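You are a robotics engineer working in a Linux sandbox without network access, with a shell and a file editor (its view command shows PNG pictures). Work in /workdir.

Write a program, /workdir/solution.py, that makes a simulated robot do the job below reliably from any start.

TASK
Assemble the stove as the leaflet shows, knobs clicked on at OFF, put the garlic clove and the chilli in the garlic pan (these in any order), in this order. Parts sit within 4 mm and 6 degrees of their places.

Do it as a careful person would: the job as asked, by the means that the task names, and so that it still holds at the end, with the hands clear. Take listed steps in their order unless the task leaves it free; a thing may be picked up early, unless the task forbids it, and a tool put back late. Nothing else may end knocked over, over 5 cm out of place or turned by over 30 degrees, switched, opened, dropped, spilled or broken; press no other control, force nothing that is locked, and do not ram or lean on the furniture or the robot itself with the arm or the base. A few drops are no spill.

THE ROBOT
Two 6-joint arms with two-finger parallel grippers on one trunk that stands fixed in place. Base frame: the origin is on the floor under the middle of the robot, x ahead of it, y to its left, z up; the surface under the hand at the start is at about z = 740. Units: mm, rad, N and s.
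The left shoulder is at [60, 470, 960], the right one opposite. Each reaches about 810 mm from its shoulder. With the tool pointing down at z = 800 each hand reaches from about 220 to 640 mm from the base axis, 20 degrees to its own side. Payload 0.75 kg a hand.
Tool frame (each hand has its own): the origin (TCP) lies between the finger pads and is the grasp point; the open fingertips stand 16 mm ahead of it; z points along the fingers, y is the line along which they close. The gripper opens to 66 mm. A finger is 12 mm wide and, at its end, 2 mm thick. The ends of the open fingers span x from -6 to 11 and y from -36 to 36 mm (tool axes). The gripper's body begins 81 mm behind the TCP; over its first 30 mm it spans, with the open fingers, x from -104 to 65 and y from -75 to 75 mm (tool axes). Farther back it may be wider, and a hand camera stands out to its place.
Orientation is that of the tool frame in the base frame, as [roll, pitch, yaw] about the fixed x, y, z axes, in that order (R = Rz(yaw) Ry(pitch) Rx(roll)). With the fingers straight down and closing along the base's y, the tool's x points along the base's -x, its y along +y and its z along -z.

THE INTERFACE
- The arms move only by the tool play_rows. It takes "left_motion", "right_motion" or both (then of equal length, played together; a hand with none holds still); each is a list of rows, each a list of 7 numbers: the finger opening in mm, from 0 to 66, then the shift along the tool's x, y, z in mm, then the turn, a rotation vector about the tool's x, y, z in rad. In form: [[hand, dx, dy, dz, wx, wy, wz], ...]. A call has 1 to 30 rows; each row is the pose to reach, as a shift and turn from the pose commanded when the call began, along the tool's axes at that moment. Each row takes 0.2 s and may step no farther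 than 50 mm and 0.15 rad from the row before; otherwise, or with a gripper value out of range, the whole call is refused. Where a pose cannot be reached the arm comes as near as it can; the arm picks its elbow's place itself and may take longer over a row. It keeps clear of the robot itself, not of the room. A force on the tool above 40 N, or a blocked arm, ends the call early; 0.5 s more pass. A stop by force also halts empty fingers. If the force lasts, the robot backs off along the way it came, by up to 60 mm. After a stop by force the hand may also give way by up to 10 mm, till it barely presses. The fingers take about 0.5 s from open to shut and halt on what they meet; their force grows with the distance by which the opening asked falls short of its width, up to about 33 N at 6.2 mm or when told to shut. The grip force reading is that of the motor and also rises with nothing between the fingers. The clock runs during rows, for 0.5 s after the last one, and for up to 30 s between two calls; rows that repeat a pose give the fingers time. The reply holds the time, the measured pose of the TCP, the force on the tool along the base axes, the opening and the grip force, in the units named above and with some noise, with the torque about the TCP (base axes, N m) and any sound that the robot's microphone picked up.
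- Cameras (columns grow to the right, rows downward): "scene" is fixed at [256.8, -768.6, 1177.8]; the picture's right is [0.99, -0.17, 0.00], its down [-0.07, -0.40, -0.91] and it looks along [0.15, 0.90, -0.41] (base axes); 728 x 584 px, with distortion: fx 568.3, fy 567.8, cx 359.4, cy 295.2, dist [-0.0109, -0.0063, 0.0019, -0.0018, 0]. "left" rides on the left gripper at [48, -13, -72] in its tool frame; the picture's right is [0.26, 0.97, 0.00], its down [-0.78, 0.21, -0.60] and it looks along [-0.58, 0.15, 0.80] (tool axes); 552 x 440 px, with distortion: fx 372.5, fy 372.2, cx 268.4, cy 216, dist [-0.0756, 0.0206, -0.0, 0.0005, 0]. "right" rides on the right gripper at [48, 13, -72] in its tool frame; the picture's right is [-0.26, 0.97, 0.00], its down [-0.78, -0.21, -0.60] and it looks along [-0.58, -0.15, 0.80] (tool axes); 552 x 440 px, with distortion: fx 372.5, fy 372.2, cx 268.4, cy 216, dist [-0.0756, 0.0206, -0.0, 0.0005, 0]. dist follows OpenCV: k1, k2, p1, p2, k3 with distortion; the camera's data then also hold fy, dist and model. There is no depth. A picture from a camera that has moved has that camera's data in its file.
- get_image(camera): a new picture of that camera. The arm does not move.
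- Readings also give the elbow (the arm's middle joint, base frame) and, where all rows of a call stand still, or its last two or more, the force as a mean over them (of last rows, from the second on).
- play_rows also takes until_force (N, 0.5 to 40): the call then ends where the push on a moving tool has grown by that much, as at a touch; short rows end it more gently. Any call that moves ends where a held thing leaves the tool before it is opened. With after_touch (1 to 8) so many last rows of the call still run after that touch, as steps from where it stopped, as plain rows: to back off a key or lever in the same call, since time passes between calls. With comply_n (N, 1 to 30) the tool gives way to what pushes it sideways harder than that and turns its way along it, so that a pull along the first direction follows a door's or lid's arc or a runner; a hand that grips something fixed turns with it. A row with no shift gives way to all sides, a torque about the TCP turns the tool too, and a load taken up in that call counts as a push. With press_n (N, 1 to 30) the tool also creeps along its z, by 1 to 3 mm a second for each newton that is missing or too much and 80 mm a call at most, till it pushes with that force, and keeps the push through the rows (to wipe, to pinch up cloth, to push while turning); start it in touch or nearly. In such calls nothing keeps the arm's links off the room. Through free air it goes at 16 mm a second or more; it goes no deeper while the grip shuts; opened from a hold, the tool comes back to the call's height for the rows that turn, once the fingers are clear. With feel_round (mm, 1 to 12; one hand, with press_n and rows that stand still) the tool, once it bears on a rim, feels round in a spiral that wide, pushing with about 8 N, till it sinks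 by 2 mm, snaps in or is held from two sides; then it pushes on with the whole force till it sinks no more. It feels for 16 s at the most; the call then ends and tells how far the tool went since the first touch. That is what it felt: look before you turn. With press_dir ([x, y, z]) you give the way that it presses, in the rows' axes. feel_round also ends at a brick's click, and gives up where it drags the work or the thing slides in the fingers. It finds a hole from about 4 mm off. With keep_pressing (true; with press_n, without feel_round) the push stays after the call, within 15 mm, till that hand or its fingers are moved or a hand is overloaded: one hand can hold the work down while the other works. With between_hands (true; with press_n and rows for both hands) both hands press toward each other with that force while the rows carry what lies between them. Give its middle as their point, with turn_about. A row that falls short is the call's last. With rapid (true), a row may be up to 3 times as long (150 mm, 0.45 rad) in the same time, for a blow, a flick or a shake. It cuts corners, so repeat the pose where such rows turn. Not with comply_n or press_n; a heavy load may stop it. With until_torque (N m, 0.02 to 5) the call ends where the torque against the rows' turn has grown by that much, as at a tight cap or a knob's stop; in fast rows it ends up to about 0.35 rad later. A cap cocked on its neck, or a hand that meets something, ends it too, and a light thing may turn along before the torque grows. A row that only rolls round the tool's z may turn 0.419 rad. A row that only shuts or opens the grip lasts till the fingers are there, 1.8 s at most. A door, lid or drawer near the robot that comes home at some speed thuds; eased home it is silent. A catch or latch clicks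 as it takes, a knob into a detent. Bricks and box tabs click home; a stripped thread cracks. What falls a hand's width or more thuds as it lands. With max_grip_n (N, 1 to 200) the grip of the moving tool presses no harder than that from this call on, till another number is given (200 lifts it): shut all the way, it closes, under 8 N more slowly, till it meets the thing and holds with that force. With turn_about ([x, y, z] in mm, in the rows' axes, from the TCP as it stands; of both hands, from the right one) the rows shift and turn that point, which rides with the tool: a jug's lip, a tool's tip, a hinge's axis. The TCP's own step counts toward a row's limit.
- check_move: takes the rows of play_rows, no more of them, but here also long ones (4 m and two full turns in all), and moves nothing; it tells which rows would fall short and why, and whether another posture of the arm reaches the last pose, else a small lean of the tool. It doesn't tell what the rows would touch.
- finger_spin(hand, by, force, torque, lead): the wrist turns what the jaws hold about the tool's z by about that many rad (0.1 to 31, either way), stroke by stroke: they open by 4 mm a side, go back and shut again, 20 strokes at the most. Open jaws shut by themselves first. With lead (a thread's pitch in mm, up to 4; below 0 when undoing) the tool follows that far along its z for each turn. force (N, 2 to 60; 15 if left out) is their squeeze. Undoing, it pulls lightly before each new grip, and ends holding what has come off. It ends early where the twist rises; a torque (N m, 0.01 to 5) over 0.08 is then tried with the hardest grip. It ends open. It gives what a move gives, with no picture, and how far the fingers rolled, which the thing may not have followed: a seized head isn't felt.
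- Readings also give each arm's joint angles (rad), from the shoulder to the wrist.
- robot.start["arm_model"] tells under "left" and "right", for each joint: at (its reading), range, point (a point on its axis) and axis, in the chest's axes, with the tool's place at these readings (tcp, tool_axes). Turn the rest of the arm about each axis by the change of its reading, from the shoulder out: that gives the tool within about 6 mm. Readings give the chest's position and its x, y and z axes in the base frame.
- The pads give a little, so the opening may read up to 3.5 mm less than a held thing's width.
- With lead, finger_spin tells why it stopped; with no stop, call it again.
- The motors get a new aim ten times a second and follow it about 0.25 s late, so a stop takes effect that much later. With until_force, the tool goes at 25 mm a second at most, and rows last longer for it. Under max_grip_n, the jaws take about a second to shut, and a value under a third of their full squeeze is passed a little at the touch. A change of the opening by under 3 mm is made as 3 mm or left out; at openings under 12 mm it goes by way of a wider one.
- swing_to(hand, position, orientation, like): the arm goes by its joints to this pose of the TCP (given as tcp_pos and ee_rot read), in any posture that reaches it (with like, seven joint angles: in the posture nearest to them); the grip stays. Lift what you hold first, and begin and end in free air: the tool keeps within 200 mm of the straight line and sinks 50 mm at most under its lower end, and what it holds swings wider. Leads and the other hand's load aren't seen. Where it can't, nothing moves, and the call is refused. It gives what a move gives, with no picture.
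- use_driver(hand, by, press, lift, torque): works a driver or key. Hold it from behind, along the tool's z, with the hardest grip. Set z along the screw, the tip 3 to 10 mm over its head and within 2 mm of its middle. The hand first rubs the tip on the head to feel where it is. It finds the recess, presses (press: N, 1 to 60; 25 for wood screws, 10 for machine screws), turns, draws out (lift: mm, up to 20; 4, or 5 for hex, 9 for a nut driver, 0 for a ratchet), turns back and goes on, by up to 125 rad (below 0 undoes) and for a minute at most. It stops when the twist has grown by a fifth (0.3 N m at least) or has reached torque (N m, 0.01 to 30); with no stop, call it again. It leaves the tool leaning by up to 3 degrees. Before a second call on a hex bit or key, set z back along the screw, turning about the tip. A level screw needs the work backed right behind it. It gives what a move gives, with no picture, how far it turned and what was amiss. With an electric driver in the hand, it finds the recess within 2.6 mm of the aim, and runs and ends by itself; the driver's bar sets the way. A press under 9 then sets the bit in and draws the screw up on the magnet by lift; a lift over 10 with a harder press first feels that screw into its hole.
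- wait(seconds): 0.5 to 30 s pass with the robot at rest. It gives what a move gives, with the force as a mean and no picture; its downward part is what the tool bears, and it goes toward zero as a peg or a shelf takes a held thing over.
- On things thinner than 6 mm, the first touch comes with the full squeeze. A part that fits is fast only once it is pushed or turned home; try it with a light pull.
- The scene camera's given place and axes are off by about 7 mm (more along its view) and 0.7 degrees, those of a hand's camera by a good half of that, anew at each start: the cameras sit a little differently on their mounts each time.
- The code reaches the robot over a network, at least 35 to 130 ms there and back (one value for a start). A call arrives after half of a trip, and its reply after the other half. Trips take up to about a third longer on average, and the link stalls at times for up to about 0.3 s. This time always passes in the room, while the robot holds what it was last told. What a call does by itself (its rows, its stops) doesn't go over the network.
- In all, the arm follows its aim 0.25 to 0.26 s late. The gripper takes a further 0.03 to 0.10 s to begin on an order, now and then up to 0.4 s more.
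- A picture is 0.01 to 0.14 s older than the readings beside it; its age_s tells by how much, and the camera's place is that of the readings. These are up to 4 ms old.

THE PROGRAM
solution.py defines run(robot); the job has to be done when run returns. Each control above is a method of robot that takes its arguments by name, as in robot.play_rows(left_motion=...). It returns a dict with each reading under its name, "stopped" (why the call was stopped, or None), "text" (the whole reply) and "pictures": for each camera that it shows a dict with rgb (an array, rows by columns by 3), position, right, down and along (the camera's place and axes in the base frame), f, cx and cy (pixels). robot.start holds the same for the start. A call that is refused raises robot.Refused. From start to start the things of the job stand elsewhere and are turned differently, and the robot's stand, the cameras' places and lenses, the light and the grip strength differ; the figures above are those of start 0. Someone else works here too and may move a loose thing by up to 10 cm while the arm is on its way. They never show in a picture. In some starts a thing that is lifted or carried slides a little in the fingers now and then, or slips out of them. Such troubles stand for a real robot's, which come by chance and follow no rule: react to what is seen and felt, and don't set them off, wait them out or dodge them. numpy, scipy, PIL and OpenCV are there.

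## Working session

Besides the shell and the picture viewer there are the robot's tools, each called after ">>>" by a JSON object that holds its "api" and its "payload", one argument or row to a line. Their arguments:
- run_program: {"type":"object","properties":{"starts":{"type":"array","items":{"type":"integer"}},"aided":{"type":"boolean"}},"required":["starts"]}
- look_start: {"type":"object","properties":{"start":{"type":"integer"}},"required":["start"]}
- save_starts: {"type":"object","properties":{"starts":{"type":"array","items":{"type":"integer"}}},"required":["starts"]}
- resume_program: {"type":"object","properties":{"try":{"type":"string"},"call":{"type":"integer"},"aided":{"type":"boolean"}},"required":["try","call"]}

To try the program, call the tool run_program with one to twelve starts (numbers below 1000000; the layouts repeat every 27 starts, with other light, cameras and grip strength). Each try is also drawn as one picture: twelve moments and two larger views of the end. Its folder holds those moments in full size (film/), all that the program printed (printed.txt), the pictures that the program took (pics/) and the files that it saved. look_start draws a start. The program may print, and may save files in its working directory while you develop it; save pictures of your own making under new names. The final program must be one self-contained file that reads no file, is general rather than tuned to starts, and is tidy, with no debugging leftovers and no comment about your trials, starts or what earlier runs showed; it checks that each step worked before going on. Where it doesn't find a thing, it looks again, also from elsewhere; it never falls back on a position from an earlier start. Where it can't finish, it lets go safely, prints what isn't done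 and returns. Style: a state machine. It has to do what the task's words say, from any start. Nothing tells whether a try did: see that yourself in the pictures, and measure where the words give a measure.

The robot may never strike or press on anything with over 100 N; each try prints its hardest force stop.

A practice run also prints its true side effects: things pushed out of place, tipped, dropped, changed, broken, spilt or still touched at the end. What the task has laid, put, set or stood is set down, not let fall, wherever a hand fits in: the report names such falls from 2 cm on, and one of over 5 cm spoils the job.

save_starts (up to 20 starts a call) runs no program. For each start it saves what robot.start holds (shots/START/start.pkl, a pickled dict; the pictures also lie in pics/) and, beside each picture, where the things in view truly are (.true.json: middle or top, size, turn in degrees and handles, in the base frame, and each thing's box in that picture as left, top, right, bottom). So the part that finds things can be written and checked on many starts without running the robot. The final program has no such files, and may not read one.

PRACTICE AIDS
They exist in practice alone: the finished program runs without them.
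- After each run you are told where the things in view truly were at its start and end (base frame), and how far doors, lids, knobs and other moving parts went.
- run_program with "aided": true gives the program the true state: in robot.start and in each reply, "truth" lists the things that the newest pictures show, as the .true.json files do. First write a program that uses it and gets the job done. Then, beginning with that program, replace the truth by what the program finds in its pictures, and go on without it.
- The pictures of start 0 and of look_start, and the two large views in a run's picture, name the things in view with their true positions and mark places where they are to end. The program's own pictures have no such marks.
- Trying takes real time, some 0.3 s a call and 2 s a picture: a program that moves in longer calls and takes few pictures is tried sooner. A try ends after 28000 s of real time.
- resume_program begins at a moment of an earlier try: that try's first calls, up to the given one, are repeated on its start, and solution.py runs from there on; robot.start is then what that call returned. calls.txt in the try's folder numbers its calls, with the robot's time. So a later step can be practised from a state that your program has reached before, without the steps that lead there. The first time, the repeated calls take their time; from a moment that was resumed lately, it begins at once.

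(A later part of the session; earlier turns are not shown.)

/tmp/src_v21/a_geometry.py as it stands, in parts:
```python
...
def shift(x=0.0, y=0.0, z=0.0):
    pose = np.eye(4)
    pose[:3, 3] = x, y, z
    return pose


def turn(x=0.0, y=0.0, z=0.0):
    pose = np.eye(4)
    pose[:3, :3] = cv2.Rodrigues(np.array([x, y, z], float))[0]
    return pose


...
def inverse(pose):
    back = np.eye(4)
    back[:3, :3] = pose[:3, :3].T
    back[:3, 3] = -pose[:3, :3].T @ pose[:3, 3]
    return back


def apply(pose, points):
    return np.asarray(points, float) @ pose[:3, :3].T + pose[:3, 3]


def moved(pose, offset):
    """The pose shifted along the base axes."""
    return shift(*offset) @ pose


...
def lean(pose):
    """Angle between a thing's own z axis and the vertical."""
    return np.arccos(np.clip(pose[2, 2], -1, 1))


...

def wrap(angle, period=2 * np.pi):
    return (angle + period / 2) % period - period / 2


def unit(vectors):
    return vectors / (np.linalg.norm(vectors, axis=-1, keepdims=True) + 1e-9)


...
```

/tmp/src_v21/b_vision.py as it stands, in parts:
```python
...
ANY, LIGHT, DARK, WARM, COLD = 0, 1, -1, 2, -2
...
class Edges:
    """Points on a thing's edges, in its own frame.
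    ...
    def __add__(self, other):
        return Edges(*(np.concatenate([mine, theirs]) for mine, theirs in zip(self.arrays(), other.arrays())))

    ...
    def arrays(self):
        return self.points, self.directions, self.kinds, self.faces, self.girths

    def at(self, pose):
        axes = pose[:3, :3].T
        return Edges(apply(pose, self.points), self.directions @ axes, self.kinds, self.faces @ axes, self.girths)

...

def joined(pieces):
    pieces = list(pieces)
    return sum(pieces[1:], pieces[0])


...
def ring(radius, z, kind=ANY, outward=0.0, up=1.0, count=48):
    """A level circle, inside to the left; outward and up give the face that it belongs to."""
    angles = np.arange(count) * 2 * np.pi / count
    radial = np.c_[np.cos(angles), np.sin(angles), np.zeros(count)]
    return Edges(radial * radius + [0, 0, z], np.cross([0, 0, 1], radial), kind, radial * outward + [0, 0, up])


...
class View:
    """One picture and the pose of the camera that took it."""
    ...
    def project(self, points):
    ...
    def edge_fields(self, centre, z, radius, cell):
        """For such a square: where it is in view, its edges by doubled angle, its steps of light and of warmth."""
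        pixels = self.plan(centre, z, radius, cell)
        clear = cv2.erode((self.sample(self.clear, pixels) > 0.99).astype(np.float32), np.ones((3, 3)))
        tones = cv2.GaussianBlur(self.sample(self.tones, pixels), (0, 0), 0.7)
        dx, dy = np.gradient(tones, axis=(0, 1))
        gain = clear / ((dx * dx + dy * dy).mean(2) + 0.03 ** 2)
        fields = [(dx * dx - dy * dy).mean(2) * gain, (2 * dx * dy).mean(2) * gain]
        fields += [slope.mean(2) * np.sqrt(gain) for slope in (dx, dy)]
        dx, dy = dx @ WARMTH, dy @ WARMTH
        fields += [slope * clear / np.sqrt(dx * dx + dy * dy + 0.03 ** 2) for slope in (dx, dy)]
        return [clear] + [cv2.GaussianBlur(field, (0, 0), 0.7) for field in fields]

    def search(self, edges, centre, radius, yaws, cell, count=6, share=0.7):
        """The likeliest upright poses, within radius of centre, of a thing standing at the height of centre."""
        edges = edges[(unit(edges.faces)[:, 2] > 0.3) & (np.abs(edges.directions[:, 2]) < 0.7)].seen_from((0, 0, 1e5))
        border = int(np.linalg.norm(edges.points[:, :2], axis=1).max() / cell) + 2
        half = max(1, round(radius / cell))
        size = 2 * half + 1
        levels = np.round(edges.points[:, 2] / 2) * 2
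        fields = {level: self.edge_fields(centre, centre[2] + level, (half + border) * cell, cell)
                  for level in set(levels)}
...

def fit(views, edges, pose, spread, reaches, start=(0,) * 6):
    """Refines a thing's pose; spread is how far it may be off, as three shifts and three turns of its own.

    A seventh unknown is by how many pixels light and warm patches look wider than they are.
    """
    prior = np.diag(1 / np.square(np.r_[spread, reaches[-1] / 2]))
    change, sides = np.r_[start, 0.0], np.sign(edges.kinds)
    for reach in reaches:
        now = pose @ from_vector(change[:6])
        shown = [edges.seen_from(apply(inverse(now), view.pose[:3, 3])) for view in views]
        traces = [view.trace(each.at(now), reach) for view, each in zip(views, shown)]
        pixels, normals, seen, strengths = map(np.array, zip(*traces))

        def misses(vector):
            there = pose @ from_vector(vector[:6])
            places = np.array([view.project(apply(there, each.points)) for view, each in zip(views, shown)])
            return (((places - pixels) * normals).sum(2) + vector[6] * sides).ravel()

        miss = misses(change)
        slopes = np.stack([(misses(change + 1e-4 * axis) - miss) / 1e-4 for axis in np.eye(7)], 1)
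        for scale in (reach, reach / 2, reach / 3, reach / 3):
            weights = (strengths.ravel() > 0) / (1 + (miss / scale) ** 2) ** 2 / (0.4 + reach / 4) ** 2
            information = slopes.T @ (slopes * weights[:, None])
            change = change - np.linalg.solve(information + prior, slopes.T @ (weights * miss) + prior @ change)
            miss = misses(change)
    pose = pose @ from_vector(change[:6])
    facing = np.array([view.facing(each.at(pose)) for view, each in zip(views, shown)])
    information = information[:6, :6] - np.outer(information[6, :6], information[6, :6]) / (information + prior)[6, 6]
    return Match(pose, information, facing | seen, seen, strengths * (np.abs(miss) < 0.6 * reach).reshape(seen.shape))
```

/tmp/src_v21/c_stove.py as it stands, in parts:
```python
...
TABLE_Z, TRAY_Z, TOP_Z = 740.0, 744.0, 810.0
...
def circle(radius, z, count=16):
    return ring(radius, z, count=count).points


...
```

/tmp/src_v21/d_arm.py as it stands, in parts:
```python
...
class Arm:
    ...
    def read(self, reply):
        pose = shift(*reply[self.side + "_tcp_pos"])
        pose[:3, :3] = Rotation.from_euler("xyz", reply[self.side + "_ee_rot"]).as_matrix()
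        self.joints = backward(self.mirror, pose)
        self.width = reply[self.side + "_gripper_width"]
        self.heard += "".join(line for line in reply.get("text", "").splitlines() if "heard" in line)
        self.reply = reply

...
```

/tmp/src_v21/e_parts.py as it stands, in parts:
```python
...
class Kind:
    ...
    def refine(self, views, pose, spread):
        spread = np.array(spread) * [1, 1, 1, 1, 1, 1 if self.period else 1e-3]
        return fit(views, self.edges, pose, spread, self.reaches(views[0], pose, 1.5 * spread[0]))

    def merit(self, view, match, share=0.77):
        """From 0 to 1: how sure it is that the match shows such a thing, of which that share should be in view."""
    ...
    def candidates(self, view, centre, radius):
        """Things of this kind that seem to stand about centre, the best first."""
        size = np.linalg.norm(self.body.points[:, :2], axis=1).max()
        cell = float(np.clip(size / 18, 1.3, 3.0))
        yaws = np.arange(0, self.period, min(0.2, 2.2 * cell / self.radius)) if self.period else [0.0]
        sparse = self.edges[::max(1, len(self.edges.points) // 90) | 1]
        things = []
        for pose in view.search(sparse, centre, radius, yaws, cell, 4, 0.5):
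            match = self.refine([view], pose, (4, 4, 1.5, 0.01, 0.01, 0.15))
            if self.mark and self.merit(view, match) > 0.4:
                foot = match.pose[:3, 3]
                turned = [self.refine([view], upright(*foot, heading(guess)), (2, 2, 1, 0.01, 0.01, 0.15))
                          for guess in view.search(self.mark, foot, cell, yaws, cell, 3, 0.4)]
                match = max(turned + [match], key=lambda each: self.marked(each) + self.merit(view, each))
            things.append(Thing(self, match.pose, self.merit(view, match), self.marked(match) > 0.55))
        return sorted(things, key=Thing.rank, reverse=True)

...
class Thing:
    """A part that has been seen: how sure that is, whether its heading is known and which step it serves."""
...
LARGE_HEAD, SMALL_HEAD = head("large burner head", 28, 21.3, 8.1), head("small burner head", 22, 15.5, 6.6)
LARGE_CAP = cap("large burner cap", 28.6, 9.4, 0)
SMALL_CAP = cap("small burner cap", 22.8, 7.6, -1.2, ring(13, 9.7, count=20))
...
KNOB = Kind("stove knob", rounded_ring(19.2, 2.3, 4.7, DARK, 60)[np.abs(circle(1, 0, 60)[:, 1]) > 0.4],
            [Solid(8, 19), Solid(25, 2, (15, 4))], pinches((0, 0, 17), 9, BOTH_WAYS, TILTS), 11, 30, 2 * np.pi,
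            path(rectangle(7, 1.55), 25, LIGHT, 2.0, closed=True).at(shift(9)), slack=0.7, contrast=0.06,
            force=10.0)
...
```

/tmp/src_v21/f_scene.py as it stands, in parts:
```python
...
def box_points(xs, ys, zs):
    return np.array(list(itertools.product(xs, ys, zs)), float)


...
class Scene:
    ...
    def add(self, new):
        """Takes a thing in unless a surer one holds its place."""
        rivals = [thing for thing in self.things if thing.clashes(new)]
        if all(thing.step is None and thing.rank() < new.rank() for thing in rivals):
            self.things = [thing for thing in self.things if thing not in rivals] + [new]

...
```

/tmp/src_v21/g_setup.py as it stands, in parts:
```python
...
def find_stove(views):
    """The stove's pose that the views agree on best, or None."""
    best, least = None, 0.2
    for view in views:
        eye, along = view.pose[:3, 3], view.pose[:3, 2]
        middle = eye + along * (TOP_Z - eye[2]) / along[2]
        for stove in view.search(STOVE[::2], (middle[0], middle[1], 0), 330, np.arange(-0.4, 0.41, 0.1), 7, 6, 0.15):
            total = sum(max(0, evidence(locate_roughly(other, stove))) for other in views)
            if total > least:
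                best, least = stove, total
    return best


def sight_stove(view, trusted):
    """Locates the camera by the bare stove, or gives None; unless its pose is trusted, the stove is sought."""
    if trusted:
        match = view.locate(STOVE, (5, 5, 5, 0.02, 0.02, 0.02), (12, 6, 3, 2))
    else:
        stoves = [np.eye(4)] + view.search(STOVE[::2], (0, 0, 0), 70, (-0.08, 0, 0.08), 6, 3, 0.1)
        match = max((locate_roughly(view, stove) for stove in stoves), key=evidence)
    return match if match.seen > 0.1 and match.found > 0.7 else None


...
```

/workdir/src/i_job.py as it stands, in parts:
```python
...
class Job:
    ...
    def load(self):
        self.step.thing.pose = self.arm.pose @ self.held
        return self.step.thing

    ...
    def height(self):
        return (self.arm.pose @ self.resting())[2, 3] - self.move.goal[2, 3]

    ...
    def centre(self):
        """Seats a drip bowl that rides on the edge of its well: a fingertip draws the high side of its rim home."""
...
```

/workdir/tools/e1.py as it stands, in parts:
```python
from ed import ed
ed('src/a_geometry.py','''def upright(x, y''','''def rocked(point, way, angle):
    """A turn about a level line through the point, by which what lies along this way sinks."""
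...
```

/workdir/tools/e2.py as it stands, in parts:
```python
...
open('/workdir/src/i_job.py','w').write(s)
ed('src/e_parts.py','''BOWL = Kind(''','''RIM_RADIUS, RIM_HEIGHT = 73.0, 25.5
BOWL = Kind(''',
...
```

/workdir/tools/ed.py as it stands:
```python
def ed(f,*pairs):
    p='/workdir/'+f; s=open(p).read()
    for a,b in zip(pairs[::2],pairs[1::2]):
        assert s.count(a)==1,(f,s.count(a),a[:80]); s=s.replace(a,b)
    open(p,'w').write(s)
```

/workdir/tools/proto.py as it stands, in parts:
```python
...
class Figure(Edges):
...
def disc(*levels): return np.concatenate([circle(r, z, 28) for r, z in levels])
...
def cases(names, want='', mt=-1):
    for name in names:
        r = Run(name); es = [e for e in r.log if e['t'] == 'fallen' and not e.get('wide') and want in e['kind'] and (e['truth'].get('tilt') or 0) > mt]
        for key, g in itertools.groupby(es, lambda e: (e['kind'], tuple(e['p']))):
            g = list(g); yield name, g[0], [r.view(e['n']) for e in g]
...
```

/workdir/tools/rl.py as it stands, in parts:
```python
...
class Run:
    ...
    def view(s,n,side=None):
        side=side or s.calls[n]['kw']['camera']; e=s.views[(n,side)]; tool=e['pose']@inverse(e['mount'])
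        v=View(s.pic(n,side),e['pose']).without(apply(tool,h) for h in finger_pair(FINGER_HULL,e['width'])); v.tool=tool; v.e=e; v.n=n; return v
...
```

View /workdir/view/m.png

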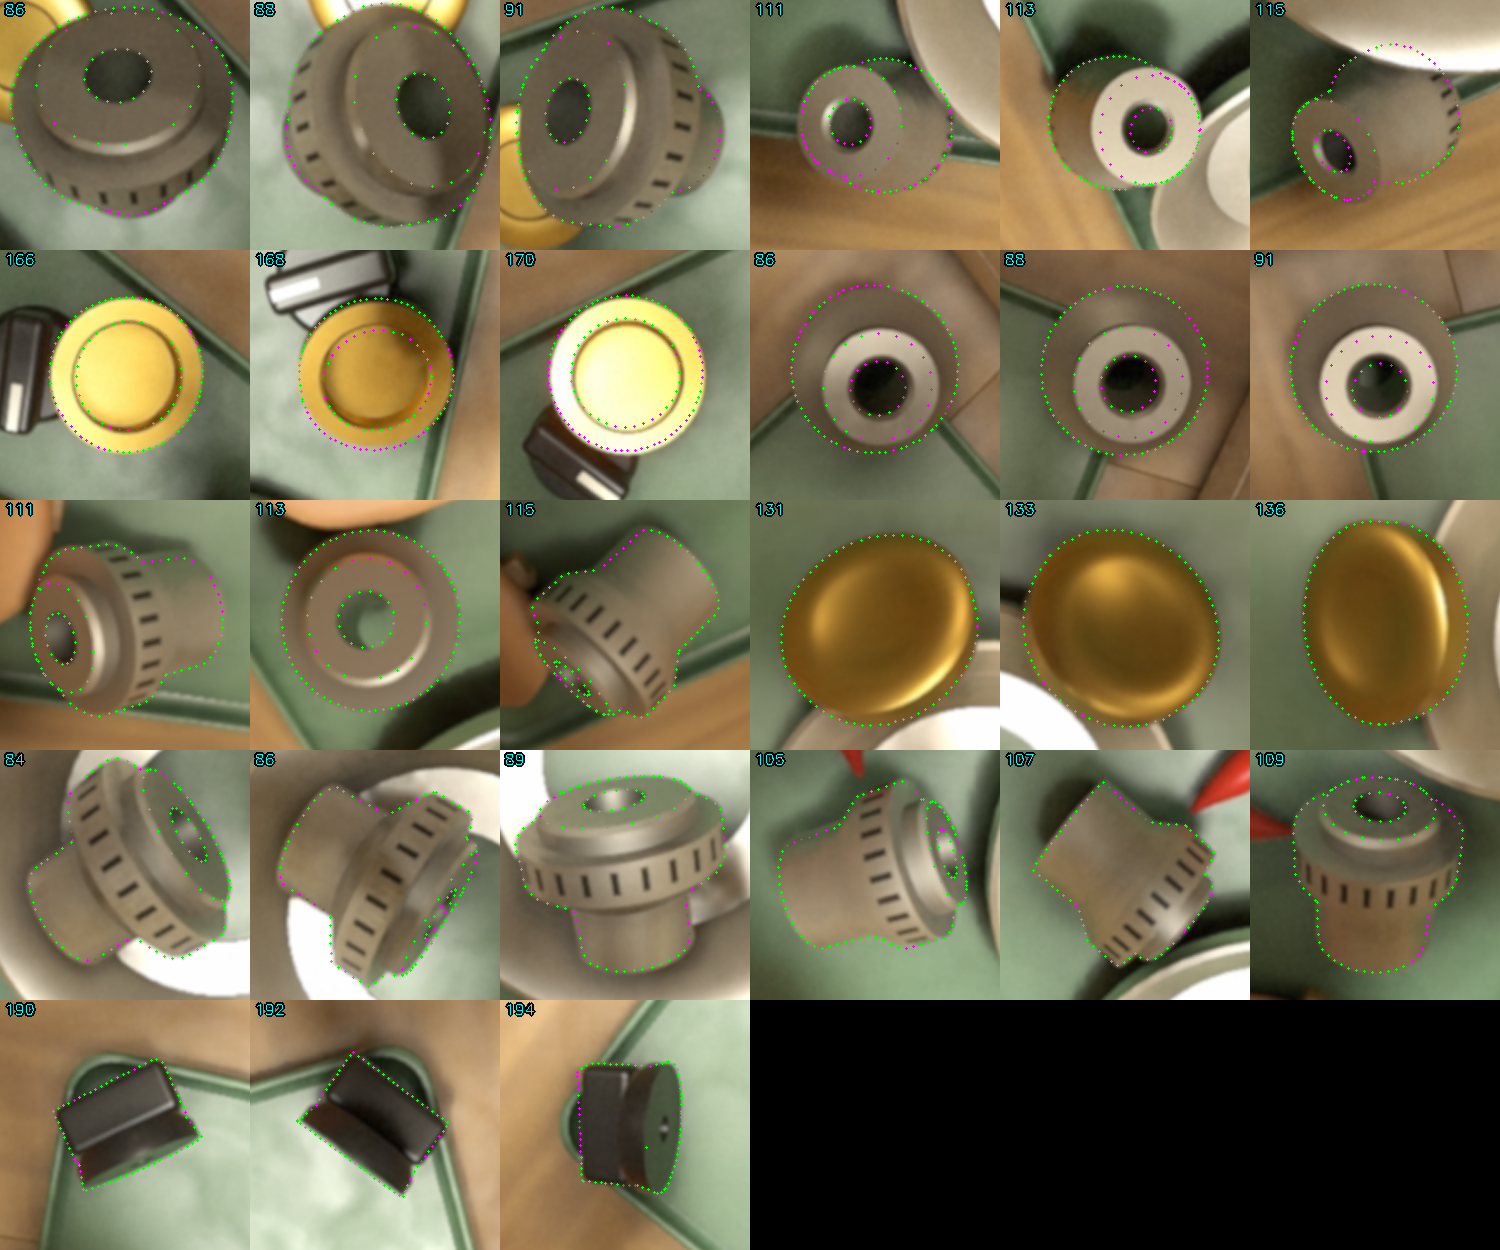

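```bash
cd /workdir/tools; cat > t63.py <<'E'
from t62 import *
fits = pickle.load(open('/workdir/view/truefits.pkl', 'rb'))
C = {(n, e['n']): vs for n, e, vs in cases(['20_2', '20_7', '20_13'], '', 30)}
def score(kindname, fig):
    tot = []
    for name, e, T in fits:
        if e['kind'] != kindname: continue
        for w in C[(name, e['n'])]:
            m = fit([w], fig, T, (1.5, 1.5, 1.5, 0.02, 0.02, 0.02), (4, 2.5, 1.5, 1.5)); tot.append(m.found)
    return np.mean(tot)
def opt(kindname, make, p):
    p = dict(p); best = score(kindname, make(**p))
    for it in range(2):
        for k in p:
            for d in (0.5, -0.5):
                while True:
                    q = dict(p); q[k] += d; s = score(kindname, make(**q))
                    if s > best + 0.002: best, p = s, q
                    else: break
    print(kindname, round(best, 3), p)
def hf(crown, spigot, bore, tube, b2, z1, z2, z3, tr, z0): return Figure([disc((tube, z0), (tube, z1)), disc((tube, z1), (crown, z2), (crown, z3)), disc((spigot, z3), (spigot, 42), (spigot - 1.4, 43.5))], ANY,
                  ring(bore, 43.5, count=16) + ring(tr, 43.5, count=20) + ring(tube, z0, up=-1, count=20) + ring(b2, z0, up=-1, count=16))
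opt("large burner head", hf, dict(crown=28, spigot=21.3, bore=8.1, tube=17, b2=9, z1=17, z2=25.5, z3=36.6, tr=20, z0=0))
opt("small burner head", hf, dict(crown=22, spigot=15.5, bore=6.6, tube=17, b2=7.5, z1=17, z2=25.5, z3=36.6, tr=14.1, z0=0))
def cf(r, recess, z0, z1, dr, z2): return Figure([disc((r, z0), (r, z1), (r - dr, z2))], WARM, ring(recess, z0, up=-1, count=36))
opt("small burner cap", cf, dict(r=22.8, recess=16, z0=0, z1=8, dr=3, z2=10.5))
opt("large burner cap", cf, dict(r=28.6, recess=22, z0=0, z1=8, dr=3, z2=10.5))
def kf(r0, r1, z1, hx, hy, z2): return Figure([disc((r0, 0), (r1, z1)), box_points((-hx, hx), (-hy, hy), (z1, z2))], DARK)
opt("stove knob", kf, dict(r0=19.2, r1=17, z1=8, hx=17, hy=5.5, z2=25))
E
OMP_NUM_THREADS=1 python t63.py
```

```text
large burner head 0.905 {'crown': 28, 'spigot': 21.3, 'bore': 8.6, 'tube': 17, 'b2': 10.0, 'z1': 17.5, 'z2': 26.5, 'z3': 36.6, 'tr': 20, 'z0': 0}
small burner head 0.885 {'crown': 22, 'spigot': 15.5, 'bore': 7.1, 'tube': 17, 'b2': 8.5, 'z1': 17.5, 'z2': 26.0, 'z3': 37.1, 'tr': 14.1, 'z0': 0}
small burner cap 0.769 {'r': 23.3, 'recess': 17.0, 'z0': 1.0, 'z1': 8, 'dr': 3, 'z2': 10.5}
large burner cap 0.94 {'r': 28.6, 'recess': 22, 'z0': 0, 'z1': 8, 'dr': 3, 'z2': 10.5}
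stove knob 0.824 {'r0': 19.7, 'r1': 18.0, 'z1': 8, 'hx': 17.5, 'hy': 5.5, 'z2': 25}
```

```bash
cd /workdir/tools; grep -n "\.search(" ../src/*.py ../dev/*.py; python - <<'E'
from ed import ed
s=open('/workdir/src/b_vision.py').read()
a=s.index('    def search(self'); b=s.index('def fit(views')
new='''    def search(self, edges, centre, radius, stances, cell, count=6, share=0.7):
        """The likeliest poses, within radius of centre, of a thing that lies in one of the stances at that height."""
        patterns = []
        for stance in stances:
            pattern = edges.seen_from(apply(inverse(stance), self.pose[:3, 3] - centre)).at(stance)
            patterns.append(pattern[(unit(pattern.faces)[:, 2] > 0.3) & (np.abs(pattern.directions[:, 2]) < 0.7)])
        points = joined(patterns).points
        border = int(np.linalg.norm(points[:, :2], axis=1).max() / cell) + 2
        half = max(1, round(radius / cell))
        size = 2 * half + 1
        fields = {level: self.edge_fields(centre, centre[2] + 2 * level, (half + border) * cell, cell)
                  for level in set(np.round(points[:, 2] / 2))}
        scores = np.zeros((len(stances), size, size), np.float32)
        for score, pattern in zip(scores, patterns):
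            seen = np.zeros_like(score)
            corners = np.round(pattern.points[:, :2] / cell).astype(int) + border
            for (row, column), (ny, nx, _), kind, level in zip(corners, unit(pattern.directions * [1, -1, 0]).tolist(),
                                                                pattern.kinds, np.round(pattern.points[:, 2] / 2)):
                clear, cosine, sine, light_x, light_y, warm_x, warm_y = (
                    field[row:row + size, column:column + size] for field in fields[level])
                if kind == ANY:
                    score += (nx * nx - ny * ny) * cosine + 2 * nx * ny * sine
                else:
                    along_x, along_y = (warm_x, warm_y) if abs(kind) == WARM else (light_x, light_y)
                    score += float(np.sign(kind)) * (nx * along_x + ny * along_y)
                seen += clear
            score /= np.maximum(seen, share * len(corners))
        poses = []
        apart = max(2, border // 4)
        for _ in range(count):
            k, row, column = np.unravel_index(scores.argmax(), scores.shape)
            if scores[k, row, column] < 0.15:
                break
            poses.append(moved(stances[k], np.add(centre, [(row - half) * cell, (column - half) * cell, 0])))
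            alike = np.linalg.norm((np.array(stances) - stances[k])[:, :3, :3], axis=(1, 2)) < 0.7
            scores[alike, max(0, row - apart):row + apart + 1, max(0, column - apart):column + apart + 1] = 0
        return poses


'''
open('/workdir/src/b_vision.py','w').write(s[:a]+new+s[b:])
ed('src/b_vision.py','''def joined(pieces):
    pieces = list(pieces)
    return sum(pieces[1:], pieces[0])
''','''class Figure(Edges):
    """The outline of a body of convex pieces, each given by its corners, from whichever side it is seen.

    The body is of this kind; details are further edges on its faces.
    """

    COUNT = 72

    def __init__(self, pieces, kind, *details):
        self.pieces, self.kind, self.details = pieces, kind, details
        super().__init__(*self.seen_from(np.array([0, 0, 300.0])).arrays())

    def seen_from(self, eye):
        axes = np.linalg.svd([eye])[2]
        across = np.array([axes[1], np.cross(unit(eye), axes[1])]).T

        def flat(points):
            return (points @ across / (1 - points @ eye / (eye @ eye))[:, None]).astype(np.float32)

        hulls = [piece[cv2.convexHull(flat(piece), returnPoints=False)[:, 0]] for piece in self.pieces]
        lines = []
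        for hull in hulls:
            ends = np.r_[hull, hull[:1]]
            lengths = np.r_[0, np.linalg.norm(np.diff(flat(ends), axis=0), axis=1).cumsum()]
            places = np.arange(0, lengths[-1], 1.5)
            points = np.stack([np.interp(places, lengths, axis) for axis in ends.T], 1)
            ways = unit(np.diff(ends, axis=0))[np.searchsorted(lengths, places, "right") - 1]
            others = [flat(other) for other in hulls if other is not hull]
            outside = [all(cv2.pointPolygonTest(other, point, True) < 0.3 for other in others)
                       for point in flat(points).tolist()]
            lines.append(Edges(points, ways, self.kind, eye)[np.array(outside)])
        outline = joined(lines)
        return joined([outline[np.linspace(0, len(outline.points) - 1, self.COUNT).astype(int)], *self.details])


def joined(pieces):
    return Edges(*map(np.concatenate, zip(*(piece.arrays() for piece in pieces))))
''','''        return Edges(*(np.concatenate([mine, theirs]) for mine, theirs in zip(self.arrays(), other.arrays())))''','''        return joined([self, other])''')
ed('src/a_geometry.py','''def wrap(angle''','''def headings(yaws):
    return [turn(z=yaw) for yaw in yaws]


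def wrap(angle''')
ed('src/g_setup.py','330, np.arange(-0.4, 0.41, 0.1), 7, 6, 0.15)','330, headings(np.arange(-4, 5) / 10), 7, 6, 0.15)','70, (-0.08, 0, 0.08), 6','70, headings((-0.08, 0, 0.08)), 6')
ed('src/e_parts.py','''yaws = np.arange(0, self.period, min(0.2, 2.2 * cell / self.radius)) if self.period else [0.0]''','''yaws = headings(np.arange(0, self.period, min(0.2, 2.2 * cell / self.radius)) if self.period else [0.0])''')
E
cat > proto.py <<'E'
from rl import *
import time
def disc(*levels): return np.concatenate([circle(r, z, 28) for r, z in levels])
def stance(kind, tilt, spin=0.0):
    pose = turn(x=tilt) @ turn(z=spin); pts = apply(pose, kind.corners); c = apply(pose, (0, 0, kind.height / 2))
    return shift(-c[0], -c[1], -pts[:, 2].min()) @ pose
def variant(kind, stances, edges=None):
    v = copy.copy(kind)
    if isinstance(edges, Figure): v.corners = np.concatenate(edges.pieces)
    if edges: v.body = v.edges = edges; v.mark = None
    v.stances = [yaw @ stance(v, *s) for s in stances for yaw in headings(np.linspace(0, 2 * np.pi, 1 + round(30 * (1 if v.period else abs(np.sin(s[0])))), endpoint=False))]; v.slack = max(v.slack, 0.7); return v
def headfig(crown, spigot, bore):
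    return Figure([disc((17, 0), (17, 17.5)), disc((17, 17.5), (crown, 26.2), (crown, 36.8)), disc((spigot, 36.8), (spigot, 42), (spigot - 1.4, 43.5))], ANY,
                  ring(bore + 0.5, 43.5, count=16), ring(spigot - 1.4, 43.5, count=20), ring(17, 0, up=-1, count=20), ring(bore + 1.9, 0, up=-1, count=16))
def capfig(r, recess): return Figure([disc((r, 0), (r, 8), (r - 3, 10.5))], WARM, ring(recess, 0, up=-1, count=36))
HT = [(t,) for t in (0, 0.4, 0.75, 1.05, 1.33, 1.7, 2.05, 2.4, 2.75, np.pi)]
V = {"large burner head": variant(LARGE_HEAD, HT, headfig(28, 21.3, 8.1)),
     "small burner head": variant(SMALL_HEAD, HT, headfig(22, 15.5, 6.6)),
     "large burner cap": variant(LARGE_CAP, [(t,) for t in (0, 0.6, 1.0, 2.1, 2.5, np.pi)], capfig(28.6, 22.8)),
     "small burner cap": variant(SMALL_CAP, [(t,) for t in (0, 0.6, 1.0, 2.1, 2.5, np.pi)], capfig(23, 17)),
     "stove knob": variant(KNOB, [(0, 0), (0.7, 0), (0.7, np.pi / 2), (1.3, 0), (1.85, 0), (1.85, np.pi / 2), (2.25, 0), (np.pi, 0)], Figure([disc((19.5, 0), (17.7, 8)), box_points((-17.3, 17.3), (-5.5, 5.5), (8, 25))], DARK))}
def guesses(v, view, centre, radius):
    out = []
    for k, pose in enumerate(view.search(v.edges, centre, radius, v.stances, 1.6, 40, 0.5)):
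        m = v.refine([view], pose, (2.5, 2.5, 2.5, 0.12, 0.12, 0.12)); out.append(Thing(v, m.pose, v.merit(view, m))); out[-1].k = k
    return sorted(out, key=Thing.rank, reverse=True)
def confirm(t, view, views):
    v = t.kind; ray = unit(t.pose[:3, 3] - view.pose[:3, 3])
    ms = [fit(views, v.edges, moved(t.pose, d * ray), (2, 2, 2, 0.05, 0.05, 0.05 if v.period else 1e-4), (4, 3)) for d in np.arange(-24, 25, 6)]
    m = max(ms, key=lambda m: m.found); m = v.refine(views, m.pose, (2, 2, 2, 0.1, 0.1, 0.1))
    each = [v.merit(w, v.refine([w], m.pose, (1, 1, 1, 0.02, 0.02, 0.02))) for w in views]
    t2 = Thing(v, m.pose, np.mean(each)); t2.k = t.k; t2.m1 = t.merit; return t2
def cases(names, want='', mt=-1):
    for name in names:
        r = Run(name); es = [e for e in r.log if e['t'] == 'fallen' and not e.get('wide') and want in e['kind'] and (e['truth'].get('tilt') or 0) > mt]
        for key, g in itertools.groupby(es, lambda e: (e['kind'], tuple(e['p']))):
            g = list(g); yield name, g[0], [r.view(e['n']) for e in g]
def mid(t): return apply(t.pose, (0, 0, t.kind.height / 2))
if __name__ == '__main__':
    for name, e, views in cases(['20_2', '20_7', '20_13'], sys.argv[1], int(sys.argv[2])):
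        if e['kind'] not in V: continue
        v = V[e['kind']]; t0 = time.time()
        gs = guesses(v, views[0], (e['p'][0] + 20, e['p'][1] - 10, TRAY_Z), 110); t1 = time.time()
        cs = sorted((confirm(t, views[0], views) for t in gs[:8]), key=Thing.rank, reverse=True)
        print(name, e['n'], e['kind'], e['truth']['tilt'], '%.1f %.1f s' % (t1 - t0, time.time() - t1), '|', '; '.join('%.2f(%.2f k%d) d%.0f t%.0f' % (t.merit, t.m1, t.k, np.linalg.norm(mid(t) - e['p']), np.degrees(lean(t.pose))) for t in cs[:5]))
E
OMP_NUM_THREADS=1 python proto.py "" -1
```

```text
../src/e_parts.py:106:        for pose in view.search(sparse, centre, radius, yaws, cell, 4, 0.5):
../src/e_parts.py:111:                          for guess in view.search(self.mark, foot, cell, yaws, cell, 3, 0.4)]
../src/g_setup.py:28:        for stove in view.search(STOVE[::2], (middle[0], middle[1], 0), 330, np.arange(-0.4, 0.41, 0.1), 7, 6, 0.15):
../src/g_setup.py:40:        stoves = [np.eye(4)] + view.search(STOVE[::2], (0, 0, 0), 70, (-0.08, 0, 0.08), 6, 3, 0.1)
20_2 86 large burner head 45 1.8 2.5 s | 0.92(0.98 k30) d4 t45; 0.37(0.60 k12) d160 t178; 0.30(0.46 k32) d161 t159; 0.26(0.50 k7) d161 t28; 0.25(0.50 k0) d154 t73
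20_2 111 small burner head 138 2.0 2.4 s | 0.24(0.40 k10) d111 t101; 0.24(0.34 k1) d82 t82; 0.22(0.38 k22) d56 t58; 0.22(0.32 k26) d111 t105; 0.20(0.48 k37) d116 t67
20_2 131 large burner cap 0 1.3 2.0 s | 0.88(0.88 k4) d6 t9; 0.88(0.62 k14) d6 t10; 0.86(0.64 k2) d6 t12; 0.85(0.60 k1) d6 t12; 0.85(0.75 k0) d6 t11
20_2 166 small burner cap 164 1.2 1.6 s | 0.80(0.86 k11) d5 t165; 0.80(0.94 k10) d5 t165; 0.78(0.98 k14) d5 t157; 0.74(0.78 k1) d12 t22; 0.73(0.95 k4) d7 t26
20_2 187 stove knob 0 2.0 2.2 s | 0.76(0.83 k27) d80 t4; 0.76(0.89 k7) d79 t5; 0.73(0.74 k5) d79 t7; 0.73(0.76 k6) d78 t8; 0.71(0.72 k18) d80 t1
20_2 206 stove knob 0 1.9 1.8 s | 0.60(0.46 k30) d70 t22; 0.59(0.58 k29) d76 t124; 0.29(0.54 k4) d96 t106; 0.19(0.34 k15) d56 t42; 0.18(0.33 k20) d56 t66
20_7 86 large burner head 180 2.3 2.9 s | 0.90(0.93 k0) d2 t180; 0.90(0.52 k17) d2 t180; 0.90(0.54 k3) d2 t180; 0.80(0.59 k6) d4 t175; 0.57(0.52 k25) d5 t173
20_7 111 small burner head 52 2.4 2.7 s | 0.35(0.41 k22) d21 t80; 0.29(0.32 k26) d96 t121; 0.28(0.41 k36) d9 t76; 0.28(0.30 k21) d96 t56; 0.26(0.34 k34) d111 t123
20_7 131 large burner cap 40 1.5 2.2 s | 0.96(0.98 k5) d2 t39; 0.95(0.97 k1) d2 t39; 0.94(0.94 k0) d2 t39; 0.55(0.76 k2) d4 t28; 0.53(0.79 k3) d4 t28
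20_7 158 small burner cap 0 1.3 2.0 s | 0.99(0.85 k0) d5 t12; 0.99(0.76 k4) d5 t11; 0.98(0.86 k5) d6 t18; 0.98(0.78 k7) d6 t11; 0.97(0.79 k6) d5 t14
20_7 179 stove knob 0 2.4 2.3 s | 0.92(0.94 k29) d6 t1; 0.87(0.90 k31) d60 t5; 0.86(0.88 k21) d60 t7; 0.85(0.89 k28) d6 t1; 0.84(0.80 k18) d60 t8
20_7 199 stove knob 0 2.3 2.3 s | 0.92(0.50 k33) d55 t173; 0.91(0.51 k16) d56 t172; 0.74(0.53 k12) d6 t20; 0.52(0.69 k0) d86 t50; 0.49(0.67 k8) d83 t75
20_13 84 large burner head 76 2.4 3.0 s | 0.93(0.96 k12) d3 t76; 0.39(0.62 k5) d99 t174; 0.35(0.49 k33) d99 t159; 0.34(0.57 k29) d128 t89; 0.34(0.51 k15) d98 t157
20_13 105 small burner head 76 2.1 2.6 s | 0.34(0.40 k6) d83 t117; 0.33(0.38 k2) d84 t62; 0.32(0.39 k17) d83 t45; 0.31(0.43 k31) d83 t155; 0.29(0.42 k34) d82 t118
20_13 125 large burner cap 0 1.0 1.3 s | 0.94(0.78 k39) d5 t1; 0.93(1.00 k4) d5 t2; 0.92(0.69 k0) d5 t7; 0.89(0.72 k2) d4 t15; 0.67(0.72 k7) d4 t174
20_13 145 small burner cap 0 0.9 1.8 s | 1.00(1.00 k5) d4 t3; 1.00(0.76 k1) d4 t6; 1.00(0.75 k2) d4 t7; 0.99(0.81 k3) d4 t13; 0.98(0.81 k14) d4 t2
20_13 168 stove knob 0 1.8 1.4 s | 0.89(0.91 k19) d56 t6; 0.88(0.43 k22) d62 t175; 0.84(0.40 k10) d62 t174; 0.79(0.83 k3) d56 t8; 0.78(0.81 k16) d58 t6
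20_13 190 stove knob 106 2.0 1.6 s | 0.81(0.52 k36) d92 t168; 0.76(0.57 k28) d91 t172; 0.73(0.62 k38) d95 t144; 0.64(0.65 k2) d9 t130; 0.51(0.56 k6) d4 t73
```

```bash
cd /workdir/tools; OMP_NUM_THREADS=1 python t62.py "" 30; cat > t64.py <<'E'
from t62 import *
fits = pickle.load(open('/workdir/view/truefits.pkl', 'rb'))
C = {(n, e['n']): vs for n, e, vs in cases(['20_2', '20_7', '20_13'], '', 30)}
import inspect
src = open('/workdir/src/b_vision.py').read()
def patched(floor, blur=0.7):
    s = src.replace('0.03 ** 2', '%g ** 2' % floor).replace('cv2.GaussianBlur(field, (0, 0), 0.7)', 'cv2.GaussianBlur(field, (0, 0), %g)' % blur)
    g = dict(globals()); exec(s, g); View.edge_fields = g['View'].edge_fields
for cell, floor, blur in [(1.6, 0.03, 0.7), (1.6, 0.015, 0.7), (1.6, 0.015, 1.2), (2.4, 0.03, 0.7), (2.4, 0.015, 0.7), (3.2, 0.02, 0.7)]:
    patched(floor, blur); row = []; t0 = time.time()
    for name, e, T in fits:
        v = V[e['kind']]; ranks = []
        for w in C[(name, e['n'])]:
            ps = w.search(v.edges, (e['p'][0] + 20, e['p'][1] - 10, TRAY_Z), 110, v.stances, cell, 99, 0.5)
            c = w.project(apply(T, (0, 0, v.height / 2)))
            ok = [k for k, p in enumerate(ps) if np.linalg.norm(w.project(apply(p, (0, 0, v.height / 2))) - c) < 10 and p[:3, 2] @ T[:3, 2] > 0.95]
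            ranks.append('%2d' % ok[0] if ok else '--')
        row.append(','.join(ranks))
    print(cell, floor, blur, ' | '.join(row), '%.0f s' % (time.time() - t0))
E
OMP_NUM_THREADS=1 python t64.py
```

```text
20_2 86 large burner head 45 0.90 t45 [3.89 0.64 1.36] 0.904320987654321
20_2 111 small burner head 138 0.43 t130 [ 1.28  3.1  -0.21] 0.44753086419753085
20_2 166 small burner cap 164 0.49 t159 [ 1.79  1.32 -3.09] 0.5154320987654321
20_7 86 large burner head 180 0.86 t180 [-1.79 -0.02  0.29] 0.8796296296296297
20_7 111 small burner head 52 0.93 t52 [-1.8  -1.92  0.88] 0.941358024691358
20_7 131 large burner cap 40 0.96 t39 [-1.42 -1.02  1.79] 0.9629629629629629
20_13 84 large burner head 76 0.90 t76 [3.16 0.44 1.29] 0.9074074074074074
20_13 105 small burner head 76 0.92 t77 [3.   0.76 1.38] 0.9305555555555556
20_13 190 stove knob 106 0.85 t105 [ 4.14 -0.44  2.33] 0.8703703703703703
1.6 0.03 0.7 30, 2,62 | 40, 5,33 | 27,11,-- |  0, 6, 0 | 74,58,98 |  0, 0, 0 | 12,12,47 | 51,--,35 | --,--, 8 30 s
1.6 0.015 0.7 31, 1,70 | 57, 7,72 | 24,10,-- |  0, 3, 0 | 64,55,-- |  0, 0, 0 | 13,11,49 | 46,--,37 | --,--, 9 34 s
1.6 0.015 1.2 63,17,-- | --,29,-- | 22,11,87 |  0, 3, 0 | --,--,-- |  0, 0, 0 | 27,49,90 | --,--,-- | --,--,-- 33 s
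2.4 0.03 0.7 54, 9,-- | 93, 6,-- | 34,12,84 |  0, 4, 0 | --,90,51 |  0, 0, 0 | 32,45,84 | 82,--,-- | 10,--,12 20 s
2.4 0.015 0.7 62,12,-- | --,10,-- | 34,11,-- |  0, 9, 0 | --,--,91 |  0, 0, 0 | 37,66,-- | 80,--,-- | 27,--,12 16 s
3.2 0.02 0.7 --,31,-- | --,67,-- | 62,14,-- |  0,27, 0 | --,--,42 |  1, 0, 0 | --,65,-- | --,--,47 |  8,--,14 11 s
```

```bash
cd /workdir/tools; cat > t65.py <<'E'
from t62 import *
import proto
fits = pickle.load(open('/workdir/view/truefits.pkl', 'rb'))
C = {(n, e['n']): vs for n, e, vs in cases(['20_2', '20_7', '20_13'], '', 30)}
def fine(v, step):
    v = copy.copy(v); v.stances = []
    for tilt in np.linspace(0, np.pi, round(np.pi / step) + 1):
        for spin in ((0, np.pi / 2) if v.period and 0.1 < tilt < 3 else (0,)):
            n = 1 + round(6.28 / step * (max(0.5, np.sin(tilt)) if v.period else np.sin(tilt)))
            v.stances += [yaw @ stance(v, tilt, spin) for yaw in headings(np.linspace(0, 2 * np.pi, n, endpoint=False))]
    return v
for cell, step, N in [(1.6, 0.3, 150), (1.6, 0.2, 150), (1.3, 0.2, 150)]:
    row = []; t0 = time.time(); ts = 0
    for name, e, T in fits:
        v = fine(V[e['kind']], step); ranks = []
        for w in C[(name, e['n'])]:
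            t1 = time.time(); ps = w.search(v.edges, (e['p'][0] + 20, e['p'][1] - 10, TRAY_Z), 110, v.stances, cell, N, 0.5); ts += time.time() - t1
            c = w.project(apply(T, (0, 0, v.height / 2))); res = '   --  '
            for k, p in enumerate(ps):
                if np.linalg.norm(w.project(apply(p, (0, 0, v.height / 2))) - c) > 25: continue
                m = v.refine([w], p, (2.5, 2.5, 2.5, 0.12, 0.12, 0.12))
                if m.pose[:3, 2] @ T[:3, 2] > 0.97 and v.merit(w, m) > 0.6: res = '%3d/%.1f' % (k, v.merit(w, m)); break
            ranks.append(res)
        row.append(','.join(ranks))
    print(cell, step, len(v.stances), '%.0f s' % ts); print('   ' + '\n   '.join(row))
E
OMP_NUM_THREADS=1 python t65.py
```

```text
1.6 0.3 318 27 s
    30/1.0,  8/0.9,   --  
    24/0.9,  8/1.0, 41/0.8
      --  , 14/0.7,   --  
     0/0.9,  7/0.9,  0/0.9
    35/0.9, 28/0.8, 51/0.9
     0/1.0,  0/0.9,  0/1.0
    53/1.0, 21/0.7, 62/0.8
    58/0.9,  8/0.7,   --  
      --  ,   --  , 27/0.8
1.6 0.2 754 53 s
    31/1.0,  1/0.9, 43/0.9
    62/0.9,  3/1.0, 36/0.8
      --  , 16/0.7,   --  
     0/0.7,  7/0.9,  0/0.9
    60/0.9, 59/0.8,   --  
     0/0.9,  0/1.0,  0/0.9
    35/0.9,   --  , 76/0.9
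    56/0.9, 13/0.9,   --  
      --  ,   --  , 16/0.8
1.3 0.2 754 64 s
    13/1.0,  0/0.9, 45/0.9
    46/0.9,  2/1.0, 28/0.8
      --  , 24/0.6,   --  
     0/0.7,  8/0.9,  0/0.9
    37/0.9, 46/1.0,119/0.7
     0/0.9,  0/0.9,  0/0.9
    22/0.9, 28/0.8,   --  
    62/0.9,  8/0.9,   --  
      --  ,   --  ,  6/0.8
```

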